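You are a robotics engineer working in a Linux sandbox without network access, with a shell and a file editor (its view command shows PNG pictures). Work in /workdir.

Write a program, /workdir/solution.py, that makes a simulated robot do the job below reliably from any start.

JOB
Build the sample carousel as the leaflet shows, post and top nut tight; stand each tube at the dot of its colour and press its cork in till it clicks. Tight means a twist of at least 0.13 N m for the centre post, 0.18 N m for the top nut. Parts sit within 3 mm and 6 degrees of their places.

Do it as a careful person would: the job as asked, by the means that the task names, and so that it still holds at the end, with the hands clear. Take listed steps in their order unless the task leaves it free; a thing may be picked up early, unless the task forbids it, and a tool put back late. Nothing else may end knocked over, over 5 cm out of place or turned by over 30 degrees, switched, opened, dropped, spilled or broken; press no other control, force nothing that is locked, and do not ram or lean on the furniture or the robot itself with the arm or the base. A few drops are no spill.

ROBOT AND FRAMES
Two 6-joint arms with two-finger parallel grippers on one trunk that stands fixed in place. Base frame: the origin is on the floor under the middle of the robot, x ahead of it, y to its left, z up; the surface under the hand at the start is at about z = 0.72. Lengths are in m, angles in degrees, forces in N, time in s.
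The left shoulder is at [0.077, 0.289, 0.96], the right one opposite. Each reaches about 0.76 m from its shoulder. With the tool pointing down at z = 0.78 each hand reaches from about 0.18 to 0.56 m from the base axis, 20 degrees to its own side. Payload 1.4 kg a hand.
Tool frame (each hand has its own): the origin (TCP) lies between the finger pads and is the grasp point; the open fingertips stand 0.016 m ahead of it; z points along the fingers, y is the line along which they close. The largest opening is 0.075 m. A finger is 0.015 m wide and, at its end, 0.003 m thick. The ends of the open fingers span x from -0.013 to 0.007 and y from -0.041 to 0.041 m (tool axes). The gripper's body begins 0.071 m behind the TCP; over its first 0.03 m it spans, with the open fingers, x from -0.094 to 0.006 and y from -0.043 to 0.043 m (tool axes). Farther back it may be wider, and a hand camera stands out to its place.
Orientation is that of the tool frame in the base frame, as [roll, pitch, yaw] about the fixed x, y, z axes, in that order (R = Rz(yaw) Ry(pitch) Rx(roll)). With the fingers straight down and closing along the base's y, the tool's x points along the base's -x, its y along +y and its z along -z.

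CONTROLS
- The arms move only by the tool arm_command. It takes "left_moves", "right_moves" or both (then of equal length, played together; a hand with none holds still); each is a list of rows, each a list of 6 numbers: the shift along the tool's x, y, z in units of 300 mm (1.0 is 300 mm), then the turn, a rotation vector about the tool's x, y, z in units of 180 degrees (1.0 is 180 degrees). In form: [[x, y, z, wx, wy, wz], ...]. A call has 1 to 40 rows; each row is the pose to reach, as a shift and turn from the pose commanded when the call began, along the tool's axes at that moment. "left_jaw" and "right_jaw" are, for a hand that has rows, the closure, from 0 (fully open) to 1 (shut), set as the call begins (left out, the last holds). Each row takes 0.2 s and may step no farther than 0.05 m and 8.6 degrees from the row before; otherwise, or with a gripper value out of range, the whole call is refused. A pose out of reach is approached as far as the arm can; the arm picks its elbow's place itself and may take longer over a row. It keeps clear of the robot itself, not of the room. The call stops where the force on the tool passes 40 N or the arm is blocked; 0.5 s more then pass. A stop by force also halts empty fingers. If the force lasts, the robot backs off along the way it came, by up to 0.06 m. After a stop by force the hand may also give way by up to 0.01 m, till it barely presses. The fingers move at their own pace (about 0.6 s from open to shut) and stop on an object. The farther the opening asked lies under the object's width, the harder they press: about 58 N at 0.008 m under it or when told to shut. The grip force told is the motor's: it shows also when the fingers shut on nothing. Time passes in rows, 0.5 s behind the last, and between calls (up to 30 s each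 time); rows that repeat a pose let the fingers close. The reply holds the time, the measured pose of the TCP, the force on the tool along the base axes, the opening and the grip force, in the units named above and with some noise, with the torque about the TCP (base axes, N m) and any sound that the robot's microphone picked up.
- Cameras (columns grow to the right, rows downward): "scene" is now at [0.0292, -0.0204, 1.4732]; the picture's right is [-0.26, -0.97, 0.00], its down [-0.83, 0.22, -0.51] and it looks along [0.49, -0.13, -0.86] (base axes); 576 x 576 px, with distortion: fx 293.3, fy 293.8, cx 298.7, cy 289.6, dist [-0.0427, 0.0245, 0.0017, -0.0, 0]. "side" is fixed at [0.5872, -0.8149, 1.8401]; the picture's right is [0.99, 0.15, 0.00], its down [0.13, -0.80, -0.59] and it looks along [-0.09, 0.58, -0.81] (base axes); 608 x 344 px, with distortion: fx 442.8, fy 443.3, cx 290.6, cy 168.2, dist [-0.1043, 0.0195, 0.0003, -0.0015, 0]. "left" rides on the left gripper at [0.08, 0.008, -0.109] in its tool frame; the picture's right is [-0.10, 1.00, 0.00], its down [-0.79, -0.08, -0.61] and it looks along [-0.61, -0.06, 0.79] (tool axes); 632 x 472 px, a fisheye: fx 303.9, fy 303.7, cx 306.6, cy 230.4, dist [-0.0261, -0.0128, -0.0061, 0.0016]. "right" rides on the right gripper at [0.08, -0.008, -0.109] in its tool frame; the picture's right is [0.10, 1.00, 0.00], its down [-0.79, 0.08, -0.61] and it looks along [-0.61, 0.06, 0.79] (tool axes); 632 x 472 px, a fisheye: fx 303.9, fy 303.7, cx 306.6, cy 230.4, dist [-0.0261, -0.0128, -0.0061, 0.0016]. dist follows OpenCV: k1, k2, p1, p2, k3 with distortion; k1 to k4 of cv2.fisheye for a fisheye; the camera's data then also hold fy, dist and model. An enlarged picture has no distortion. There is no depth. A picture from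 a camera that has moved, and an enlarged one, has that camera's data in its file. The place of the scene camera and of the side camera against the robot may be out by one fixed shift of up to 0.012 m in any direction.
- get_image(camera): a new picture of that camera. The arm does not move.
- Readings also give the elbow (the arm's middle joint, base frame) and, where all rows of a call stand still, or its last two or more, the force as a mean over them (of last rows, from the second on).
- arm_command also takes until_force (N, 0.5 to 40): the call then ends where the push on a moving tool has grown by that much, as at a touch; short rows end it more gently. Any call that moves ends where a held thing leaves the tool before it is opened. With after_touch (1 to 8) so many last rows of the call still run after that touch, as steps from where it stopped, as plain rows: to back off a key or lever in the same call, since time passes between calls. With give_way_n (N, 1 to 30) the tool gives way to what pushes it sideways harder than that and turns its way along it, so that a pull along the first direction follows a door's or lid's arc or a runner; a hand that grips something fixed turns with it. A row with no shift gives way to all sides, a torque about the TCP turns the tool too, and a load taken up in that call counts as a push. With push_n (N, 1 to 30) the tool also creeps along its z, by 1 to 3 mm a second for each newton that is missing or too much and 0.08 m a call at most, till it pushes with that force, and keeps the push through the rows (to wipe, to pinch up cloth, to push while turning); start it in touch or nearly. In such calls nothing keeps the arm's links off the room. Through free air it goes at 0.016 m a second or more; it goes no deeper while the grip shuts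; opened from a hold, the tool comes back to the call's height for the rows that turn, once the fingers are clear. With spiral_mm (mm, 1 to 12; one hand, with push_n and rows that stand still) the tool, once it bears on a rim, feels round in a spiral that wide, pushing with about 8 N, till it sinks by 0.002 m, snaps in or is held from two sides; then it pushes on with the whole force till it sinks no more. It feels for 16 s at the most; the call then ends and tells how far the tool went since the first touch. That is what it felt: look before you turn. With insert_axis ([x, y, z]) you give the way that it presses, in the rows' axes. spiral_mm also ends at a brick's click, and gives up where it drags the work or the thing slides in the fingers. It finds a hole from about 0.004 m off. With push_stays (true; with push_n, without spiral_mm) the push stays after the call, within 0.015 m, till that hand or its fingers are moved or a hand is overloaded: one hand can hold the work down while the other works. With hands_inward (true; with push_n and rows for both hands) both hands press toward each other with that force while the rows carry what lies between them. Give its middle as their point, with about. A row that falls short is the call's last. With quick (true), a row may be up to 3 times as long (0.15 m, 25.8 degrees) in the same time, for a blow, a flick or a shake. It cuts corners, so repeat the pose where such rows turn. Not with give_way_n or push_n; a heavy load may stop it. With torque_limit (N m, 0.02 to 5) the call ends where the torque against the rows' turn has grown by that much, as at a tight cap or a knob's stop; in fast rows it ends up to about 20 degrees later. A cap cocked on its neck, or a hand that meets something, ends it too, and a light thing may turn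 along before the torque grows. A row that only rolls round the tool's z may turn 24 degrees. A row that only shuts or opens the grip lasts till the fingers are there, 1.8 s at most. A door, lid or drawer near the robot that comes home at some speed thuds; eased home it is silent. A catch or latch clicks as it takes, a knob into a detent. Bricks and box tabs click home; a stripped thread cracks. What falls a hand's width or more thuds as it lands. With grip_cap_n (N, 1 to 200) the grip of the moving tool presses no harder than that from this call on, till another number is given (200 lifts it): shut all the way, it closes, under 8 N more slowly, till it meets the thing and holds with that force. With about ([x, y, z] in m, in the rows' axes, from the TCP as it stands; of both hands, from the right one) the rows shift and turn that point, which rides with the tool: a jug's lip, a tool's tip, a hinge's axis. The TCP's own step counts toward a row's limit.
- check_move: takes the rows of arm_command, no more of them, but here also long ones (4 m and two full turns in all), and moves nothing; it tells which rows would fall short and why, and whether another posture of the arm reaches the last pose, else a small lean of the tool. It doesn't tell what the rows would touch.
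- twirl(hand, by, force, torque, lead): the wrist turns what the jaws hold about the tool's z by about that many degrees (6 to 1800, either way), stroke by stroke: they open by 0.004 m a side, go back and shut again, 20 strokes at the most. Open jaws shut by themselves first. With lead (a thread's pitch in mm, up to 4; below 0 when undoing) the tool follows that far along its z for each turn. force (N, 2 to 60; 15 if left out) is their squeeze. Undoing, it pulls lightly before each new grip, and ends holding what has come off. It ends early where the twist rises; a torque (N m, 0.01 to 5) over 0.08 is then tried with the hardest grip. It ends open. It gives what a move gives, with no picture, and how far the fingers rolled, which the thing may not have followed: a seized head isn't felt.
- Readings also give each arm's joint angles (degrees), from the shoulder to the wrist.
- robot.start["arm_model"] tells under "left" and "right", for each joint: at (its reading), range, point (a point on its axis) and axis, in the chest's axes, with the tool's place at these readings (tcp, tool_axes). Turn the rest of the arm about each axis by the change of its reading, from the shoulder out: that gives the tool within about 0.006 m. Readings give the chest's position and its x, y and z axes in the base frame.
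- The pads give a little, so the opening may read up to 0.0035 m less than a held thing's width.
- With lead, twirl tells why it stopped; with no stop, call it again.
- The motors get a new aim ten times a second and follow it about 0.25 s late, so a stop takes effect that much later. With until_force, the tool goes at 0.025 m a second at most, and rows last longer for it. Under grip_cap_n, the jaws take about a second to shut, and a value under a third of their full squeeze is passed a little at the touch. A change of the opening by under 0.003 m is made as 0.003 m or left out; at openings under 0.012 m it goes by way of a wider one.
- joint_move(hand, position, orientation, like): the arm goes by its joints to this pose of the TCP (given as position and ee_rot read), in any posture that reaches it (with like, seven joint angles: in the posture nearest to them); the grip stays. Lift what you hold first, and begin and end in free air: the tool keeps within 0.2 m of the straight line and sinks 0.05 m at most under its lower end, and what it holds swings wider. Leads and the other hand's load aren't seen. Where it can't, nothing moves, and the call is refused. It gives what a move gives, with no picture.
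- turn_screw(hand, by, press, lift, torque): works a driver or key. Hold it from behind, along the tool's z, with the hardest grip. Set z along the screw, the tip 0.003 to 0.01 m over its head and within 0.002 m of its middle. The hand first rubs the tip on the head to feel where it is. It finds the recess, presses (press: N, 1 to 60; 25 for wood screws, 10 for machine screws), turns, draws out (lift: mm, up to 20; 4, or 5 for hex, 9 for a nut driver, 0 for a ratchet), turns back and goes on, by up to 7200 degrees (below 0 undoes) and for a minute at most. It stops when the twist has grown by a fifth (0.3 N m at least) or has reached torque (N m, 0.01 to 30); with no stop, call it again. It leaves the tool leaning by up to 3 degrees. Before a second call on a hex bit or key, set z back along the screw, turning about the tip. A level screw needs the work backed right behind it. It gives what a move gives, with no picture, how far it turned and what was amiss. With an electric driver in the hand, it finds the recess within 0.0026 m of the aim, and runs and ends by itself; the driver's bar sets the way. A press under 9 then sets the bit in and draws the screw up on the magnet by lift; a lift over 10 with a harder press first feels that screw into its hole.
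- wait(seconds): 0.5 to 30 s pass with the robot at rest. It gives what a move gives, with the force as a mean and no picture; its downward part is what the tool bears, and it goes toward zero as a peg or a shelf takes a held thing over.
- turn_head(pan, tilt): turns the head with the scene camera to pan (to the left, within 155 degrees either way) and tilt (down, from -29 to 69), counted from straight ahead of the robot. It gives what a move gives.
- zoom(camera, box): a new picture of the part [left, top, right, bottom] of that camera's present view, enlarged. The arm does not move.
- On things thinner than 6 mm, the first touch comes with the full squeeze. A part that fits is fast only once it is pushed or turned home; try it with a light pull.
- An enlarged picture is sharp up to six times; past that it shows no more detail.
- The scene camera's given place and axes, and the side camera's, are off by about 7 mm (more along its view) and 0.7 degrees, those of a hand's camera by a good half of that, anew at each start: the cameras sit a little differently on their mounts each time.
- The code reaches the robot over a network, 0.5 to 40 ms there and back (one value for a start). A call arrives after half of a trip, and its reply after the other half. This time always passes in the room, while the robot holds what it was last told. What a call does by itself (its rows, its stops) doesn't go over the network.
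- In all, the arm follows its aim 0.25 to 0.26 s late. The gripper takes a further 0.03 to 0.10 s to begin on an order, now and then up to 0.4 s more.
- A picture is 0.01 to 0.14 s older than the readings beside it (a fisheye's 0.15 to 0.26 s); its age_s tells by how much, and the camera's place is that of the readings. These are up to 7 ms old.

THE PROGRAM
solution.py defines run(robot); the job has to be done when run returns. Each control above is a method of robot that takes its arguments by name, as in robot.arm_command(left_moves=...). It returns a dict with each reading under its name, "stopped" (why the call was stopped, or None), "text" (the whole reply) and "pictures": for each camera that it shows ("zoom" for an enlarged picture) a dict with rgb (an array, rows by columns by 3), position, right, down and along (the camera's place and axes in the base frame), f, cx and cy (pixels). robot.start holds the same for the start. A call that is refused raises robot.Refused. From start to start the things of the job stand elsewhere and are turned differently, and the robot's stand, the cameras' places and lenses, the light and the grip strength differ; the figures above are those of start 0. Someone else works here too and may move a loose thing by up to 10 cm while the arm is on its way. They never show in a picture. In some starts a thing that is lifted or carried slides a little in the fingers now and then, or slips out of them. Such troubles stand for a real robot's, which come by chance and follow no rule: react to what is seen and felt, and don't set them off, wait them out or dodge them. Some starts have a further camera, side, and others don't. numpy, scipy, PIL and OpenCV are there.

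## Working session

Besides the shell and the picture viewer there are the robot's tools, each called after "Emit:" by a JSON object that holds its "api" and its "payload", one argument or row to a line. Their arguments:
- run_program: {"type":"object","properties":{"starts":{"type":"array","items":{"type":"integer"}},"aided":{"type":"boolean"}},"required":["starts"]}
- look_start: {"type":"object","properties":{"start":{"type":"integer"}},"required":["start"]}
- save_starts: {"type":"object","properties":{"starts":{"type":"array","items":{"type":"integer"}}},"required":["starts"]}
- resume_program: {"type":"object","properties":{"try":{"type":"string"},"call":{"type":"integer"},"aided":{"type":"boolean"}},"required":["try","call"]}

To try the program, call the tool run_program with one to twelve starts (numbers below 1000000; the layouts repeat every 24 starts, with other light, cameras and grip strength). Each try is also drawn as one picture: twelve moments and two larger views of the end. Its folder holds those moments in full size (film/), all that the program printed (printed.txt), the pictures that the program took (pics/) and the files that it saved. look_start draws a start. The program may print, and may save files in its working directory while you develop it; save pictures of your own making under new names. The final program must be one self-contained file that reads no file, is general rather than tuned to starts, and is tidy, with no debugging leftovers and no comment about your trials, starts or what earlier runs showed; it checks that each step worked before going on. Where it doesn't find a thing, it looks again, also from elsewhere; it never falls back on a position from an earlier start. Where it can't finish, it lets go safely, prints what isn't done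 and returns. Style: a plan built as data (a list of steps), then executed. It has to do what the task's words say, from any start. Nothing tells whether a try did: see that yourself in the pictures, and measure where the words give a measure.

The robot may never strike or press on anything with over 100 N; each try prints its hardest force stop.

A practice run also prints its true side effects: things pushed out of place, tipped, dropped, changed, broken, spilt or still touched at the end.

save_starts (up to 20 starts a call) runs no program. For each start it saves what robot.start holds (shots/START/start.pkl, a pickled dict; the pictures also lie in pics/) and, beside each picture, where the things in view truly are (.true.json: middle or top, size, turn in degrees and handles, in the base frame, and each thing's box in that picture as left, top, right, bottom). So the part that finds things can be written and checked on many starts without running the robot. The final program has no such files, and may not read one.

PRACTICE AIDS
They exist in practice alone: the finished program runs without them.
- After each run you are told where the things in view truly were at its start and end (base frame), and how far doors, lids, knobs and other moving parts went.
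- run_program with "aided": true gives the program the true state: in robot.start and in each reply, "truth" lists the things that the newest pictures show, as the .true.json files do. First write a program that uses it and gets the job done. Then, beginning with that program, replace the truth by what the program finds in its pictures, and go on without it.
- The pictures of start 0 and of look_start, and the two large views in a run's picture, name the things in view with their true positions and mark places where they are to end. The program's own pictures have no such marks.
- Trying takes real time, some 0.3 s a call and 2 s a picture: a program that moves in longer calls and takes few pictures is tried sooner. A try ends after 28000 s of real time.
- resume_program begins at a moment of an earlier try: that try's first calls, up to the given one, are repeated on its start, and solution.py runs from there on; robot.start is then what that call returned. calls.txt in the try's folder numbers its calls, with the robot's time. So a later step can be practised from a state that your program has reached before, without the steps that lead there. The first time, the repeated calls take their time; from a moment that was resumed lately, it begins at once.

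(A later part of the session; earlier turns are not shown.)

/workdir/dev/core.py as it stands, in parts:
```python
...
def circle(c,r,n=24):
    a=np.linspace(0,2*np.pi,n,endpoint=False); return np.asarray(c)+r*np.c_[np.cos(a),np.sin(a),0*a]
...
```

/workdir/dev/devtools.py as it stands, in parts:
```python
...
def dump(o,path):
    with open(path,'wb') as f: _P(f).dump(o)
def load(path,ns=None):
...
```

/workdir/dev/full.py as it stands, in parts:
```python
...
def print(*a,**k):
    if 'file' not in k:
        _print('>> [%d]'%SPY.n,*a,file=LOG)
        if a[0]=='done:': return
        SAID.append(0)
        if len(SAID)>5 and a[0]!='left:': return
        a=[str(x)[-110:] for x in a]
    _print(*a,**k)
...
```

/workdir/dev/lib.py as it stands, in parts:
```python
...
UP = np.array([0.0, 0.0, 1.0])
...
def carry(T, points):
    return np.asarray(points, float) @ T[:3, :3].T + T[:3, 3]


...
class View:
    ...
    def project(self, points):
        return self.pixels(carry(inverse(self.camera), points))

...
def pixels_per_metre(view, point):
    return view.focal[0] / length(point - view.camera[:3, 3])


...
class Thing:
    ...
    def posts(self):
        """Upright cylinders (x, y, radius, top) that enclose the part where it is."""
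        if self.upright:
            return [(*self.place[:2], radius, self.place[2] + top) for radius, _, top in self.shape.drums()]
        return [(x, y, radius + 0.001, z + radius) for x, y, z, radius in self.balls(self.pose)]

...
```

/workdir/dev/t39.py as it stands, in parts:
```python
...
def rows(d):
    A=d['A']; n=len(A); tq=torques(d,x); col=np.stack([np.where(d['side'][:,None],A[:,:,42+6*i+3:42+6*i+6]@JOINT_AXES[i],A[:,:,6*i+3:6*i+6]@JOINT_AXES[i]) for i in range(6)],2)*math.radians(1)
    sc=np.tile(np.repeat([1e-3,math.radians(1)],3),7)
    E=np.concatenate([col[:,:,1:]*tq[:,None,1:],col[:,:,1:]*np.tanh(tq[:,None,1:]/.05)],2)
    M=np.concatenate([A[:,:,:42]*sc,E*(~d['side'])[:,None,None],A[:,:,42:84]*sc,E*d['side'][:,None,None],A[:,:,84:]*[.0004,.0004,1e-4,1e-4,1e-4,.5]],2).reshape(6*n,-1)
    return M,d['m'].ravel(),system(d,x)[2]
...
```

```bash
cd /workdir; cat src/40_world.py; cat dev/full.py dev/ed.py build.py
```

```text
# ---------------------------------------------------------------------------
# What stands where, and ways for the hands that touch none of it
# ---------------------------------------------------------------------------

SHOULDER_PLATE = np.array([[-0.11, -0.425, 0.815], [0.145, 0.425, 0.85]])
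BOARDS_BEHIND, BOARDS_TOP = 0.135, 0.995  # the leaflet and a second board lean away behind the base
OVER_ALL = TABLE + 0.16
GRAZE = 0.004  # heights are known so well that this much room above things is counted in addition


@dataclass(eq=False)
class Thing:
    kind: str
    shape: Shape
    pose: np.ndarray
    placed: bool = False
    examined: bool = False

    @property
    def place(self):
        return self.pose[:3, 3]

    @property
    def upright(self):
        return self.pose[2, 2] > 0.9

    def balls(self, pose):
        """Spheres (x, y, z, radius) that stand for the part when it is carried or lies."""
        radius, height = self.shape.radius, self.shape.height
        if radius > height:
            return np.c_[carry(pose, np.r_[ring(radius - 0.003, 0.003, 20), [0.003 * UP]]), np.full(21, 0.003)]
        heights = np.linspace(radius, max(radius, height - radius), 5)
        return np.c_[carry(pose, heights[:, None] * UP), np.full(5, radius)]

    def posts(self):
        """Upright cylinders (x, y, radius, top) that enclose the part where it is."""
        if self.upright:
            return [(*self.place[:2], radius, self.place[2] + top) for radius, _, top in self.shape.drums()]
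        return [(x, y, radius + 0.001, z + radius) for x, y, z, radius in self.balls(self.pose)]

    def overlaps(self, other):
        mine, theirs = np.array(self.posts()), np.array(other.posts())
        apart = np.linalg.norm(mine[:, None, :2] - theirs[:, :2], axis=2) - mine[:, 2:3] - theirs[:, 2]
        return apart.min() < -0.008


@lru_cache
def gripper_balls(opening):
    """Spheres (x, y, z, radius) in the tool's frame that stand for fingers, body, wrist and camera."""
    balls = [(x, y, -0.085, 0.02) for x in (-0.012, -0.044, -0.076) for y in (-0.028, 0, 0.028)]
    balls += [(x, y, -0.072, 0.016) for x in (-0.012, -0.044, -0.076) for y in (-0.072, -0.05, 0.05, 0.072)]
    balls += [(-0.044, 0, -0.125, 0.038), (0.087, 0, -0.116, 0.02), (0.055, 0, -0.118, 0.01), (0.03, 0, -0.118, 0.01)]
    for z in (0.0145, 0.007, -0.001, -0.011, -0.024, -0.04, -0.06):
        radius = np.interp(z, FINGER_LENGTH, FINGER_THICKNESS) / 2
        for x in np.linspace(FINGER_FRONT - radius, np.interp(z, FINGER_LENGTH, FINGER_BACK) + radius, 4):
            balls += [(x, side * (opening / 2 + radius), z, radius) for side in (-1, 1)]
    return np.array(balls)


def arm_balls(links, pose, gripper):
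    """Spheres that stand for forearm, wrist motors and gripper."""
    elbow, wrist, side, roll = (T[:3, 3] for T in links[2:6])
    centres = np.r_[np.linspace(elbow, wrist, 5)[2:], [side, roll, carry(links[4], 0.07 * UP)]]
    return np.r_[np.c_[centres, [0.042] * 5 + [0.038]], np.c_[carry(pose, gripper[:, :3]), gripper[:, 3]]]


def parking(hand):
    """The read pose in which a hand waits."""
    return frame(tool_axes(-15 * hand.sign, 0), [0.22, hand.sign * 0.26, 0.98])


def route(hand, A, B):
    """Poses from A to B, swinging round the shoulder, eased at both ends; without A."""
    def coordinates(T):
        bearing = hand.bearing(T[:3, 3])
        R = about(UP, -bearing) @ T[:3, :3] @ tool_axes(0, 0)
        return np.r_[bearing, length((T[:3, 3] - hand.root)[:2]), T[2, 3],
                     Rotation.from_matrix(R).as_euler("ZYX", degrees=True)]

    def between(share):
        bearing, radius, z, *angles = a + share * (b - a)
        R = about(UP, bearing) @ Rotation.from_euler("ZYX", angles, degrees=True).as_matrix() @ tool_axes(0, 0)
        return frame(R, np.r_[(hand.root + radius * toward(bearing))[:2], z])

    if max(gap(A, B)) < 1e-4:
        return []
    a, b = coordinates(A), coordinates(B)
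    shares = np.linspace(0, 1, 9)
    coarse = [between(share) for share in shares]
    swings = np.abs(np.diff([hand.joints(pose) for pose in coarse], axis=0)).max(1).clip(0, 30)
    rows = np.cumsum([0] + [max(*np.divide(gap(P, Q), (0.04, 7.5)), swing / 10, 1e-3)
                            for P, Q, swing in zip(coarse, coarse[1:], swings)])
    pace = np.r_[0.5, np.ones(math.ceil(rows[-1]) - 1), 0.5]
    return [between(share) for share in np.interp(np.cumsum(pace) / pace.sum(), rows / rows[-1], shares)]


def overpasses(start, goal):
    """Corners for ways straight up, across and straight down, ever higher."""
    for height in np.arange(min(start[2, 3], goal[2, 3]), max(start[2, 3], goal[2, 3], 0.96) + 0.03, 0.025):
        yield [shifted(T, max(0.0, height - T[2, 3]) * UP) for T in (start, goal)]


def detours(hand, start, goal):
    """Corners for ways that swerve at random, and at last for those that begin with a return to the parking pose."""
    chance = np.random.default_rng(0)
    for _ in range(200):
        A, B = (shifted(T, chance.uniform([-0.08, -0.08, 0], [0.05, 0.08, 0.15]) * chance.random()) for T in (start, goal))
        across = route(hand, A, B)
        middle = shifted(across[len(across) // 2], chance.uniform([-0.12, -0.1, -0.03], [0.1, 0.1, 0.14]))
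        yield [A, turned(middle, about(UP, chance.uniform(-30, 30)), middle[:3, 3]), B]
    yield from overpasses(parking(hand), goal)


class World:
    """The things on the table and the two hands, of which one is parked while the other works."""

    def __init__(self, hands):
        self.hands = hands
        self.parked_balls = {hand: arm_balls(hand.links(hand.joints(parking(hand))), parking(hand),
                                             gripper_balls(FULL_OPENING)) for hand in hands}
        self.things = []
        self.may_lie, self.misses = {"post"}, []
        self.clutter, self.bare = np.zeros((0, 4)), np.zeros((0, 2))
        self.floor, self.outermost, self.boards = OVER_ALL, np.zeros((0, 4)), None
        self.directions = ring(1.0, 0, 8)[:, :2]
        self.extent = 0.6 * self.directions[:, 0] + 0.28 * np.abs(self.directions[:, 1])

    def resting(self, *ignore):
        held = [hand.load for hand in self.hands]
        return [thing for thing in self.things if thing not in ignore and thing not in held]

    def loose(self, kind):
        return [thing for thing in self.things if thing.kind == kind and not thing.placed]

    def get(self, kind):
        for thing in self.things:
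            if thing.kind == kind:
                return thing
        raise Trouble(f"the {kind} is not to be seen")

    def fence(self, table_yaw):
        """Takes the parts' outline, along the table's edges, as the limit beyond which unknown things may stand."""
        self.outermost = np.r_[self.outermost, [post for thing in self.things for post in thing.posts()]]
        self.directions = (ring(1.0, 0, 8) @ about(UP, table_yaw).T)[:, :2]
        self.extent = (self.outermost[:, :2] @ self.directions.T + self.outermost[:, 2:3]).max(0) + [0, 0.04] * 4
        self.floor = TABLE
        if self.boards is None:
            base = self.directions @ self.get("base").place[:2]
            behind = np.argmin(self.extent - base)
            self.boards = self.directions[behind], base[behind] + BOARDS_BEHIND

    def apart(self, balls, ignore=()):
        """Each sphere's distance from the things on the table."""
        posts = np.array([post for thing in self.resting(*ignore) for post in thing.posts()] + list(self.clutter))
        posts = posts.reshape(-1, 4)
        aside = np.linalg.norm(balls[:, None, :2] - posts[:, :2], axis=2) - posts[:, 2]
        above = balls[:, 2:3] - posts[:, 3] + GRAZE
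        distances = np.hypot(aside.clip(0), above.clip(0)) + np.maximum(aside, above).clip(None, 0)
        return distances.min(1, initial=1.0) - balls[:, 3]

    def room(self, balls, ignore=()):
        """Each sphere's distance from the table, the things on it, the boards and the fence."""
        centres, radii = balls[:, :3], balls[:, 3]
        leeway = np.interp(centres[:, 2] - TABLE, [0.02, 0.08, 0.3, 0.34], [0.025, 0.06, 0.06, 0.09])
        shoulders = np.max([self.directions @ hand.root[:2] for hand in self.hands], axis=0)
        limits = np.maximum(self.extent + leeway[:, None], shoulders + 0.08)
        distances = [centres[:, 2] - self.floor + GRAZE, (limits - centres[:, :2] @ self.directions.T).min(1)]
        if self.boards:
            behind, limit = self.boards
            distances.append(np.hypot((limit - centres[:, :2] @ behind).clip(0), (centres[:, 2] - BOARDS_TOP).clip(0)))
        return np.minimum(np.min(distances, axis=0) - radii, self.apart(balls, ignore))

    def own_room(self, hand, balls, links):
        """The spheres' room from the robot itself, beyond what it insists on. It reckons that by its readings."""
        centres, others = balls[:, :3], self.parked_balls[self.other(hand)]
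        shoulder, elbow = links[1][:3, 3], links[2][:3, 3]
        upper_arm = np.r_[np.linspace(hand.root - 0.06 * UP, shoulder, 5), np.linspace(shoulder, elbow, 10)]
        distances = [np.linalg.norm(centres - centres.clip(*SHOULDER_PLATE), axis=1) - 0.018,
                     np.linalg.norm(centres[:, None] - upper_arm, axis=2).min(1) - 0.032,
                     (np.linalg.norm(centres[:, None] - others[:, :3], axis=2) - others[:, 3]).min(1) - 0.027]
        return np.min(distances - balls[:, 3])

    def clearance(self, hand, poses, opening, ignore=(), with_load=False, postures=None, slack=3.0):
        """The least room that the arm has at any of the poses; negative if one leaves its joints too little slack."""
        gripper, all_balls, least = gripper_balls(opening), [], math.inf
        for pose, joints in zip(poses, postures or map(hand.posture, poses)):
            if hand.slack(joints) < slack:
                return -1.0
            balls, links = arm_balls(hand.links(joints, hand.flaws), pose, gripper), hand.links(joints)
            if with_load and hand.load:
                balls = np.r_[balls, hand.load.balls(pose @ hand.load_pose)]
            as_read = np.c_[carry(links[-1] @ inverse(pose), balls[:, :3]), balls[:, 3]]
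            least = min(least, self.own_room(hand, as_read, links))
            all_balls.append(balls)
        return float(min(least, self.room(np.concatenate(all_balls), ignore).min()))

    def other(self, hand):
        return self.hands[self.hands[0] is hand]

    def way(self, hand, goal, opening):
        """Poses that lead to the goal as directly as is well clear of everything; or None."""
        start = hand.pose
        room = partial(self.clearance, hand, opening=opening, with_load=True)

        def no_worse_than(end):
            """A test of the leg next to one end of the way, where room may be short."""
            room_there = partial(room, slack=min(3.0, hand.slack(hand.posture(end)) - 1))
            need = min(0.002, room_there([end]) - 0.002)
            return lambda leg: not leg or room_there(leg) > need

        def ways(all_corners):
            for corners in all_corners:
                if room(corners) > 0:
                    up, *legs, down = (route(hand, A, B) for A, B in zip([start] + corners, corners + [goal]))
                    across = sum(legs, [])
                    clear = room(corners[:1] + across)
                    if clear > 0 and leaves(up) and arrives(down):
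                        yield clear - 0.0001 * len(up + down), up + across + down or [goal]

        if room([goal], slack=0) < -0.01:
            return None
        leaves, arrives = no_worse_than(start), no_worse_than(goal)
        best = best_of(ways(overpasses(start, goal)), 0.014)
        return best_of(itertools.chain([best], ways(detours(hand, start, goal))), 0.006)[1]

    def move(self, hand, goal, opening=None):
        hand.goal = goal
        for _ in range(3):
            poses = self.way(hand, goal, hand.opening if opening is None else opening)
            if poses is None:
                raise Trouble(f"no free way for the {hand.side} hand")
            hand.anchor()
            hand.play([hand.to_read(pose) for pose in poses], opening)
            hand.come_to_rest()
            distance, angle = gap(hand.pose, goal)
            if distance < 0.015 and angle < 4:
                return
        raise Trouble(f"the {hand.side} hand does not get where it should")

    def park(self, hand):
        if gap(hand.read, parking(hand))[0] > 0.02:
            self.move(hand, parking(hand) @ hand.distortion(parking(hand)))

    def travel(self, hand, goal, opening=None):
        self.park(self.other(hand))
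        self.move(hand, goal, opening)


def viewpoint(hand, target, axes, distance, off_axis=12.0):
    """The tool's pose from which its camera sees the target at a distance, off_axis degrees from the fingers' way."""
    sight = axes @ about([0, 1, 0], -off_axis) @ UP
    return frame(axes, target - distance * sight - axes @ hand.eye[:3, 3])
def logged(name,describe,owner=None):
    f=getattr(owner,name) if owner else globals()[name]
    def g(*a,**k):
        say(' [%d] %s %s'%(SPY.n,name,describe(*a,**k))); return f(*a,**k)
    if owner: setattr(owner,name,g)
    else: globals()[name]=g
mm=lambda p:(np.asarray(p)*1e3).round().astype(int)
logged('pick',lambda W,t,h:'%s at %s axis %s: %s lean %d az %d mark %.0f'%(t.kind,mm(t.place),t.pose[:3,2].round(2),h.hand.side,h.lean,h.azimuth,h.mark))
logged('put_down',lambda W,h,goal,az:'at %s axis %s az %d'%(mm(goal[:3,3]),goal[:3,2].round(2),az))
logged('work_in',lambda h,seat,az,catch,guide=None:'catch %.4f az %.0f'%(catch,az))
logged('turn_once',lambda h,t,arc,tw:'%s %d'%(h.side,len(arc)))
logged('look_again',lambda W,a:''); logged('withdraw',lambda W,h:h.side+' %.4f'%h.opening); logged('set_aside',lambda W,h:''); logged('let_go',lambda h:''); logged('examine',lambda W,t:'')
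_move=World.move
def move(self,hand,goal,opening=None):
    t0=time.process_time(); _move(self,hand,goal,opening); say('  [%d] moved %s to %s off %.1f mm %.1f deg F %s w %.1f cpu %.1f'%(SPY.n,hand.side,mm(goal[:3,3]),gap(hand.pose,goal)[0]*1e3,gap(hand.pose,goal)[1],hand.force.round(),hand.opening*1e3,time.process_time()-t0))
World.move=move
_close=close_on
def close_on(h,t):
    try: _close(h,t)
    finally: say('  [%d] closed w %.1f g %.0f'%(SPY.n,h.opening*1e3,h.reply[h.side+'_grasp_force']))
_find=Survey.find
def find(self,wanted,others,may_lie,misses):
    r=_find(self,wanted,others,may_lie,misses); say('  found',', '.join('%s %d %s%s'%(t.kind[:3],m*100,mm(t.place[:2]),'' if t.upright else ' lying') for t,m in r)); return r
Survey.find=find
_stock=take_stock
def take_stock(W,views):
    os.makedirs('sv',exist_ok=True); dump(dict(cal=[(h.side,r,s) for h,r,s in CAL.sightings] if 'CAL' in globals() else None,start=SPY.start,views=views,base=W.get('base').pose,things=W.things,misses=W.misses,may_lie=W.may_lie),'sv/%04d.pkl'%SPY.n); _stock(W,views)
_print=print
def print(*a,**k):
    if 'file' not in k:
        _print('>> [%d]'%SPY.n,*a,file=LOG)
        if a[0]=='done:': return
        SAID.append(0)
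        if len(SAID)>5 and a[0]!='left:': return
        a=[str(x)[-110:] for x in a]
    _print(*a,**k)
SAID=[]
def run(robot):
    W,todo=begin(robot)
    try:
        left=[s.text for s in PLAN] if todo is None else list(todo)
        def saving(s):
            def act(W):
                save(W,s.text[:5]+s.text[-12:],list(left))
                try: s.action(W)
                except Trouble: save(W,'trouble',list(left)); raise
                left.remove(s.text)
            return replace(s,action=act)
        plan=[saving(s) for s in PLAN if s.text in left]
        if todo is not None and 'trouble' in open('/workdir/dev/resume.txt').read(): recover(W,plan[0],1)
        undone=execute(W,plan,(Trouble,robot.Refused))
        for h in W.hands: withdraw(W,h)
        save(W,'end',[]); print('left:',len(undone))
    except Exception:
        traceback.print_exc(file=LOG); print('left:','crash',traceback.format_exc())
def sub(f,a,b,n=1):
    f='/workdir/'+f; s=open(f).read(); assert s.count(a)>=1,(f,a)
    if n: assert s.count(a)==n,(f,a,s.count(a))
    open(f,'w').write(s.replace(a,b))
def between(f,a,b,new):
    f='/workdir/'+f; s=open(f).read(); i=s.index(a); j=s.index(b,i) if b else len(s); open(f,'w').write(s[:i]+new+s[j:])
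"""python3 build.py [devfile] : concatenates src/*.py into lib (dev/lib.py) and solution.py (+ dev tail)"""
import glob,sys
src=''.join(open(f).read() for f in sorted(glob.glob('/workdir/src/*.py')))
open('/workdir/dev/lib.py','w').write(src)
if len(sys.argv)>1:
    if sys.argv[1]=='final': open('/workdir/solution.py','w').write(src)
    else: open('/workdir/solution.py','w').write(src+''.join('\n\n'+open(f).read() for f in sys.argv[1:]))
```

```bash
cd /workdir; cat dev/harness.py dev/common.py; ls runs | tail -30; ls runs/029_start85 | head -30; ls runs/*/sg/*POST_recog* | wc -l
```

```text
import pickle, time, sys, traceback
sys.path.insert(0,'/workdir/dev')
from devtools import *
class Spy:
    def __init__(s,robot,n=0): s._r=robot; s.n=n; s.start=robot.start; s.Refused=robot.Refused; s.last=robot.start
    def __getattr__(s,k):
        f=getattr(s._r,k)
        def g(**kw):
            r=f(**kw); s.n+=1
            if 'time_s' in r and 'left_position' in r: s.last=r
            x={a:b for a,b in r.items() if not a.startswith(('left_','right_','chest','head','time_s','text','pictures','left joints','right joints','stops so')) and b}
            if x: say('  [%d %s] !! %s'%(s.n,k,x))
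            return r
        return g
def say(*a): print(*a,file=LOG)
SPY=None; VIEWS=[]
_look=Hand.look
def look(self,points=None):
    v=_look(self,points); v.call=SPY.n; return v
Hand.look=look
def overlay(v,shape,pose,others,name):
    im=v.rgb[...,::-1].copy()
    for u in seen_outline(shape,pose,v,others)[1]: cv2.circle(im,tuple((u*16).round().astype(int).tolist()),16,(0,255,0),-1,cv2.LINE_AA,4)
    os.makedirs('ov',exist_ok=True); cv2.imwrite(f'ov/{name}.jpg',im)
_sight=sight
def sight(shape,guesses,view,radius,doubt,others=()):
    p,share=_sight(shape,guesses,view,radius,doubt,others)
    if SPY and hasattr(view,'call'):
        nm=[k for k,v in globals().items() if isinstance(v,Shape) and v==shape and k.isupper()]; nm=(nm[0] if nm else 'STACK')+'_'+sys._getframe(1).f_code.co_name.replace('see_','')[:5]
        overlay(view,shape,p,others,'%04d_%s'%(view.call,nm)); d=twist_of(inverse(guesses[0])@p)*np.repeat([1e3,57.3],3)
        say('  [%d] fit %s %.2f at %s moved %s'%(view.call,nm,share,(p[:3,3]*1e3).round(1),d.round(1)))
        os.makedirs('sg',exist_ok=True); dump(dict(shape=shape,guesses=guesses,view=view,radius=radius,doubt=doubt(guesses[0]),others=[copy.copy(o) for o in others],pose=p,share=share),'sg/%04d_%s.pkl'%(view.call,nm))
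    return p,share
def save(world,tag,extra=None):
    rob=[h.robot for h in world.hands]
    for h in world.hands: h.robot=None
    st=dict(n=SPY.n,hands=[{k:v for k,v in h.__dict__.items()} for h in world.hands],world={k:v for k,v in world.__dict__.items() if k not in ('hands','parked_balls')},extra=extra,t=SPY.last['time_s'])
    os.makedirs('st',exist_ok=True); dump(st,'st/%04d_%s.pkl'%(SPY.n,tag.replace(' ','_')))
    for h,r in zip(world.hands,rob): h.robot=r
    say('== %s: call %d, t %.0f, real %.0f, cpu %.0f'%(tag,SPY.n,SPY.last['time_s'],time.time()-T0,time.process_time()))
def begin(robot):
    global SPY,T0
    T0=time.time()
    if robot.start.get('time_s',1)==0:
        SPY=Spy(robot); return World([Hand(SPY,s) for s in ('left','right')]),None
    st=load(open('/workdir/dev/resume.txt').read().strip(),globals()); SPY=Spy(robot,st['n'])
    hands=[]
    for d in st['hands']:
        h=object.__new__(Hand); h.__dict__.update(clicked=False,snags=[],goal=np.eye(4)); h.__dict__.update(d); h.robot=SPY; hands.append(h)
    W=World(hands); W.__dict__.update(st['world'])
    for t in W.things: t.shape=BASE if t.kind=='base' else KINDS[t.kind].shape
    for h in hands:
        if h.load: h.load.shape=KINDS[h.load.kind].shape
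    return W,st['extra']
_add=Calibration.add
def add(self,hand,read,s):
    global CAL; CAL=self
    pred=twist_of(inverse(self.base)@self.effect(hand,read)[1]@s)*np.repeat([1e3,57.3],3)
    _add(self,hand,read,s); m=[length(twist_of(inverse(self.effect(h,r)[1]@x)@self.base)/self.NOISE) for h,r,x in self.sightings]; say('  cal',hand.side,hand.joints(read).round(),'pred',pred.round(1),'miss %.1f'%max(m))
Calibration.add=add
Hand.force=property(lambda self:np.array(self.reply.get(self.side + "_mean force", self.reply[self.side + "_force"])))
_follow=Hand.follow
def follow(self,poses,push=0.0,*a,**k):
    _follow(self,poses,push,*a,**k)
    if VERBOSE: say('  [%d] push %g miss %s turn %s Fz %.1f Tz %.2f w %.1f'%(SPY.n,push,((self.pose-poses[-1])[:3,3]*1e3).round(1),(rotvec(self.pose[:3,:3]@poses[-1][:3,:3].T)*57.3).round(1),self.force[2],self.torque[2],self.opening*1e3))
Hand.follow=follow; VERBOSE=True
def rel(W,pose): 
    r=inverse(W.get('base').pose)@pose; return '%s tilt %s yaw %.1f'%((r[:3,3]*1e3).round(1),(r[:2,2]*57.3).round(1),wrap(heading(r[:3,0]),360/7))
025_start29
025_start48
025_start51
025_start57
026_start29
027_start51
028_start72
028_start73
028_start74
028_start75
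028_start76
028_start77
028_start78
028_start79
028_start80
028_start81
028_start82
028_start83
029_start84
029_start85
029_start86
029_start87
029_start88
029_start89
029_start90
029_start91
029_start92
029_start93
029_start94
029_start95
calls.txt
dev.log
film
film.png
ov
pics
printed.txt
sg
solution.py
st
sv
128
```

```bash
cd /workdir; ls dev; cat dev/t22.py
```

```text
__pycache__
calprep.pkl
calsets.pkl
collect.py
common.py
core.py
data.py
devtools.py
e40.py
e41.py
ed.py
exp.py
exp1.py
fake.py
full.py
harness.py
lib.py
p1.py
p2.py
prof.py
prof2.py
resume.txt
show.sh
t1.pkl
t1.py
t10.py
t11.py
t12.py
t13.py
t14.py
t15.py
t16.py
t17.py
t18.py
t19.py
t2.py
t20.py
t21.py
t22.py
t23.py
t24.py
t25.py
t26.py
t3.py
t30.py
t31.py
t32.py
t33.py
t34.py
t35.py
t36.py
t37.py
t38.py
t39.py
t4.py
t40.py
t41.py
t42.py
t43.py
t44.py
t45.py
t46.py
t47.py
t48.py
t49.py
t5.py
t50.py
t51.py
t52.py
t6.py
t7.py
t8.py
vis0.py
w
x0.pkl
x1.pkl
x1.py
"""planning only: do grips exist for all parts?"""
from devtools import *; from lib import *; import time
def truew(s):
    from t15 import kind
    class R: start=pickle.load(open(f'/workdir/shots/{s}/start.pkl','rb'))
    W=World([Hand(R,k) for k in ('left','right')]); T=true_things(s)
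    for t in T:
        k=kind(t); sh=BASE if k=='base' else KINDS[k].shape
        Rm=about(UP,t['yaw']-90)
        if k=='post' and t['tilt']>45:
            Rm=about(UP,t['yaw']+FLIP)@about([0,1,0],90); P=frame(Rm,t['centre']-Rm[:,2]*.0385)
        else: P=frame(Rm,[*t['centre'][:2],t['foot_top_z'][0]])
        W.things.append(Thing(k,sh,P,k=='base'))
    b=W.get('base').place; yaw=-45 if abs(wrap(heading(W.get('disc').place-b)+90))>25 or W.get('orange tube').place[0]>.6 else 0
    rk=np.array([t.place for t in W.things if t.shape is TUBE and t.place[2]>.722])
    u=rk[:,:2]-rk[:,:2].mean(0); yaw=min((0,-45),key=lambda a:np.ptp(np.array([t.place for t in W.things])@toward(a)))
    cl=[p[:2]+.02*(i*toward(yaw)+j*toward(yaw+90))[:2] for p in rk for i in (-1,0,1) for j in(-1,0,1)]
    W.clutter=np.c_[cl,np.full(len(cl),.014),np.full(len(cl),.752)]; W.fence(yaw)
    g=np.mgrid[0:1:.009,-.7:.8:.009].reshape(2,-1).T; D=ring(1.,0,36)[:,:2]
    W.bare=g[(g@D.T<np.max([D@t.place[:2] for t in W.things],axis=0)).all(1)]
    return W
FLIP=int(os.environ.get('FLIP',0))
def getw(s):
    if s>=100: return truew(s-100)
    W=load(f'w/{s}.pkl')
    for t in W.things: t.shape=BASE if t.kind=='base' else KINDS[t.kind].shape
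    for h in W.hands: h.reply=dict(h.reply)
    return W
def at(h,pose):
    r=h.to_read(pose); h.reply[h.side+'_position']=r[:3,3]; h.reply[h.side+'_ee_rot']=Rotation.from_matrix(r[:3,:3]).as_euler('xyz',degrees=True)
def go(W,h,pose,op):
    o=W.other(h); at(o,parking(o)@o.distortion(parking(o)))
    w=W.way(h,pose,op)
    if not w and os.environ.get('WHY'):
        from t23 import parts,fmt
        print('NOWAY',h.side,'load' if h.load else '',h.pose[:3,3].round(3),fmt(parts(W,h,h.pose,op,(),True)),'->',pose[:3,3].round(3),fmt(parts(W,h,pose,op,(),True)))
    at(h,pose); return '' if w else 'NOWAY'
def sim(W,t,seat):
    out=''; lift=seat.catches[0]+.024
    for i in range(4):
        final=Station(W,t,seat.pose(W),WORKING_LEANS,lift)
        try: hold,st=next_move(W,t,final)
        except Trouble:
            if os.environ.get('WHY'):
                from t23 import why; print('at',t.place.round(3)); why(W,t,top=3); print('seat',seat.pose(W)[:3,3].round(3)); why(W,t,seat.pose(W),top=4)
            return out+'FAIL'
        h=hold.hand; g=GRIPS[t.shape]; P=g.pose(t.pose,hold.azimuth,hold.lean)
        out+=go(W,h,shifted(P,headroom(t.shape)*UP),g.opening); h.load,h.load_pose=t,inverse(P)@t.pose; at(h,shifted(P,.04*UP))
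        then=st.hold(h,hold.lean); Q=carrying(h,st.pose,then.azimuth); out+=go(W,h,shifted(Q,(lift if st is final else .03)*UP),g.width); h.load=None
        t.pose=st.pose; at(h,shifted(Q,headroom(t.shape)*UP)); out+='%s%d:%d'%(h.side[0],hold.lean,hold.mark)+('' if st is final else '>' if t.upright else '~')
        if st is final: t.placed=True; return out
    return out+'LOOP'
if __name__=='__main__':
  for s in map(int,sys.argv[1:]):
    W=getw(s); t0=time.time(); out=[]
    for h in W.hands: at(h,parking(h))
    steps=PLAN[1:]
    while steps:
        st=next_step(W,steps,dict.fromkeys(steps,0)); steps.remove(st)
        if st.action is make_room:
            import lib
            def rl(W,t,hold,station): out.append('room %s%d:%d'%(hold.hand.side[0],hold.lean,hold.mark)); t.pose=station.pose
            lib.relay=rl; make_room(W); continue
        k=st.action.keywords
        try:
            if st.action.func is set_in_place: out.append(k['kind'][:3]+' '+sim(W,W.get(k['kind']),SEATS[k['kind']]))
            elif st.action.func is tighten: h,arc=longest_stroke(W,W.get(k['kind'])); out.append('[%s%d %d]'%(h.side[0],round(math.degrees(math.acos(-arc[0][2,2]))),10*len(arc)-10))
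            else:
                if not W.loose('cork'): W.things.append(Thing('cork',CORK,spare)); W.loose('cork')
                spare=min(W.loose('cork'),key=lambda t:length(t.place-W.get('base').place)).pose if len(W.loose('cork'))>2 else spare
                c=max([t for t in W.things if t.kind=='cork' and not t.placed],key=lambda t:length(t.place-W.get('base').place)); out.append(sim(W,c,cork_seat(k['tube'])))
        except Trouble as e: out.append('TROUBLE %s'%e)
    print(s,' '.join(out),'behind %d'%heading(W.boards[0]),'%.0fs'%(time.time()-t0),flush=True)
```

```bash
cd /workdir/dev; cat devtools.py; cat > t53.py <<'E'
"""post direction on saved close views"""
from devtools import *; from lib import *; import glob,re
fs=sorted(glob.glob('/workdir/runs/*/sg/*POST_recog*.pkl')); rows=[]
for f in fs:
    d=load(f,globals())
    if abs(d['pose'][2,2])>.5: continue
    rows.append((f,d))
print(len(rows))
import cv2
tiles=[]
for i,(f,d) in enumerate(rows):
    v=d['view']; p=d['pose']; im=v.rgb[...,::-1].copy()
    c=v.project(carry(p,.025*UP)); s=pixels_per_metre(v,p[:3,3])*.062
    for u in v.project(carry(p,np.array([[0,0,.077]]))): cv2.circle(im,tuple(u.round().astype(int).tolist()),10,(0,0,255),2)
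    M=np.float32([[80/s,0,80-c[0]*80/s],[0,80/s,80-c[1]*80/s]]); im=cv2.warpAffine(im,M,(160,160),flags=cv2.INTER_AREA)
    cv2.putText(im,str(i),(2,14),0,.5,(0,255,0),2); tiles.append(im)
while len(tiles)%10: tiles.append(tiles[0]*0)
cv2.imwrite('/tmp/posts.png',np.vstack([np.hstack(tiles[i:i+10]) for i in range(0,len(tiles),10)]))
pickle.dump([f for f,_ in rows],open('/tmp/posts.pkl','wb'))
E
python3 t53.py
```

```text
import pickle, sys, os, cv2, numpy as np, json, glob
np.set_printoptions(precision=4,suppress=True,linewidth=160)
class _Log:
    def write(s,t):
        with open('dev.log','a') as f: f.write(t)
    def flush(s): pass
LOG=_Log()
class _P(pickle.Pickler):
    def persistent_id(s,o):
        if isinstance(o,np.ndarray) and o.dtype==np.uint8 and o.ndim==3: return ('png',cv2.imencode('.png',o)[1].tobytes())
        if type(o).__name__ in ('View','Thing','Shape','Plan','Stack'): return ('obj',type(o).__name__,id(o),{k:v for k,v in o.__dict__.items() if k not in ('edge_fields','tints','smoothed')})
        return None
def dump(o,path):
    with open(path,'wb') as f: _P(f).dump(o)
def load(path,ns=None):
    if ns is None:
        import lib; ns=lib.__dict__
    memo={}
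    class U(pickle.Unpickler):
        def persistent_load(s,p):
            if p[0]=='png': return cv2.imdecode(np.frombuffer(p[1],np.uint8),1)
            if p[2] not in memo:
                o=object.__new__(ns[p[1]]); o.__dict__.update(p[3]); p[1]=='View' and o.__dict__.update(edge_fields={},smoothed={}); p[1]=='Shape' and o.__dict__.setdefault('holes',()); memo[p[2]]=o
            return memo[p[2]]
    with open(path,'rb') as f: return U(f).load()
def true_things(s):
    th={}
    for f in glob.glob(f'/workdir/shots/{s%24}/pics/*.true.json'):
        for t in json.load(open(f))['things']: th[(t['name'],tuple(t['centre']))]=t
    return list(th.values())
90
```

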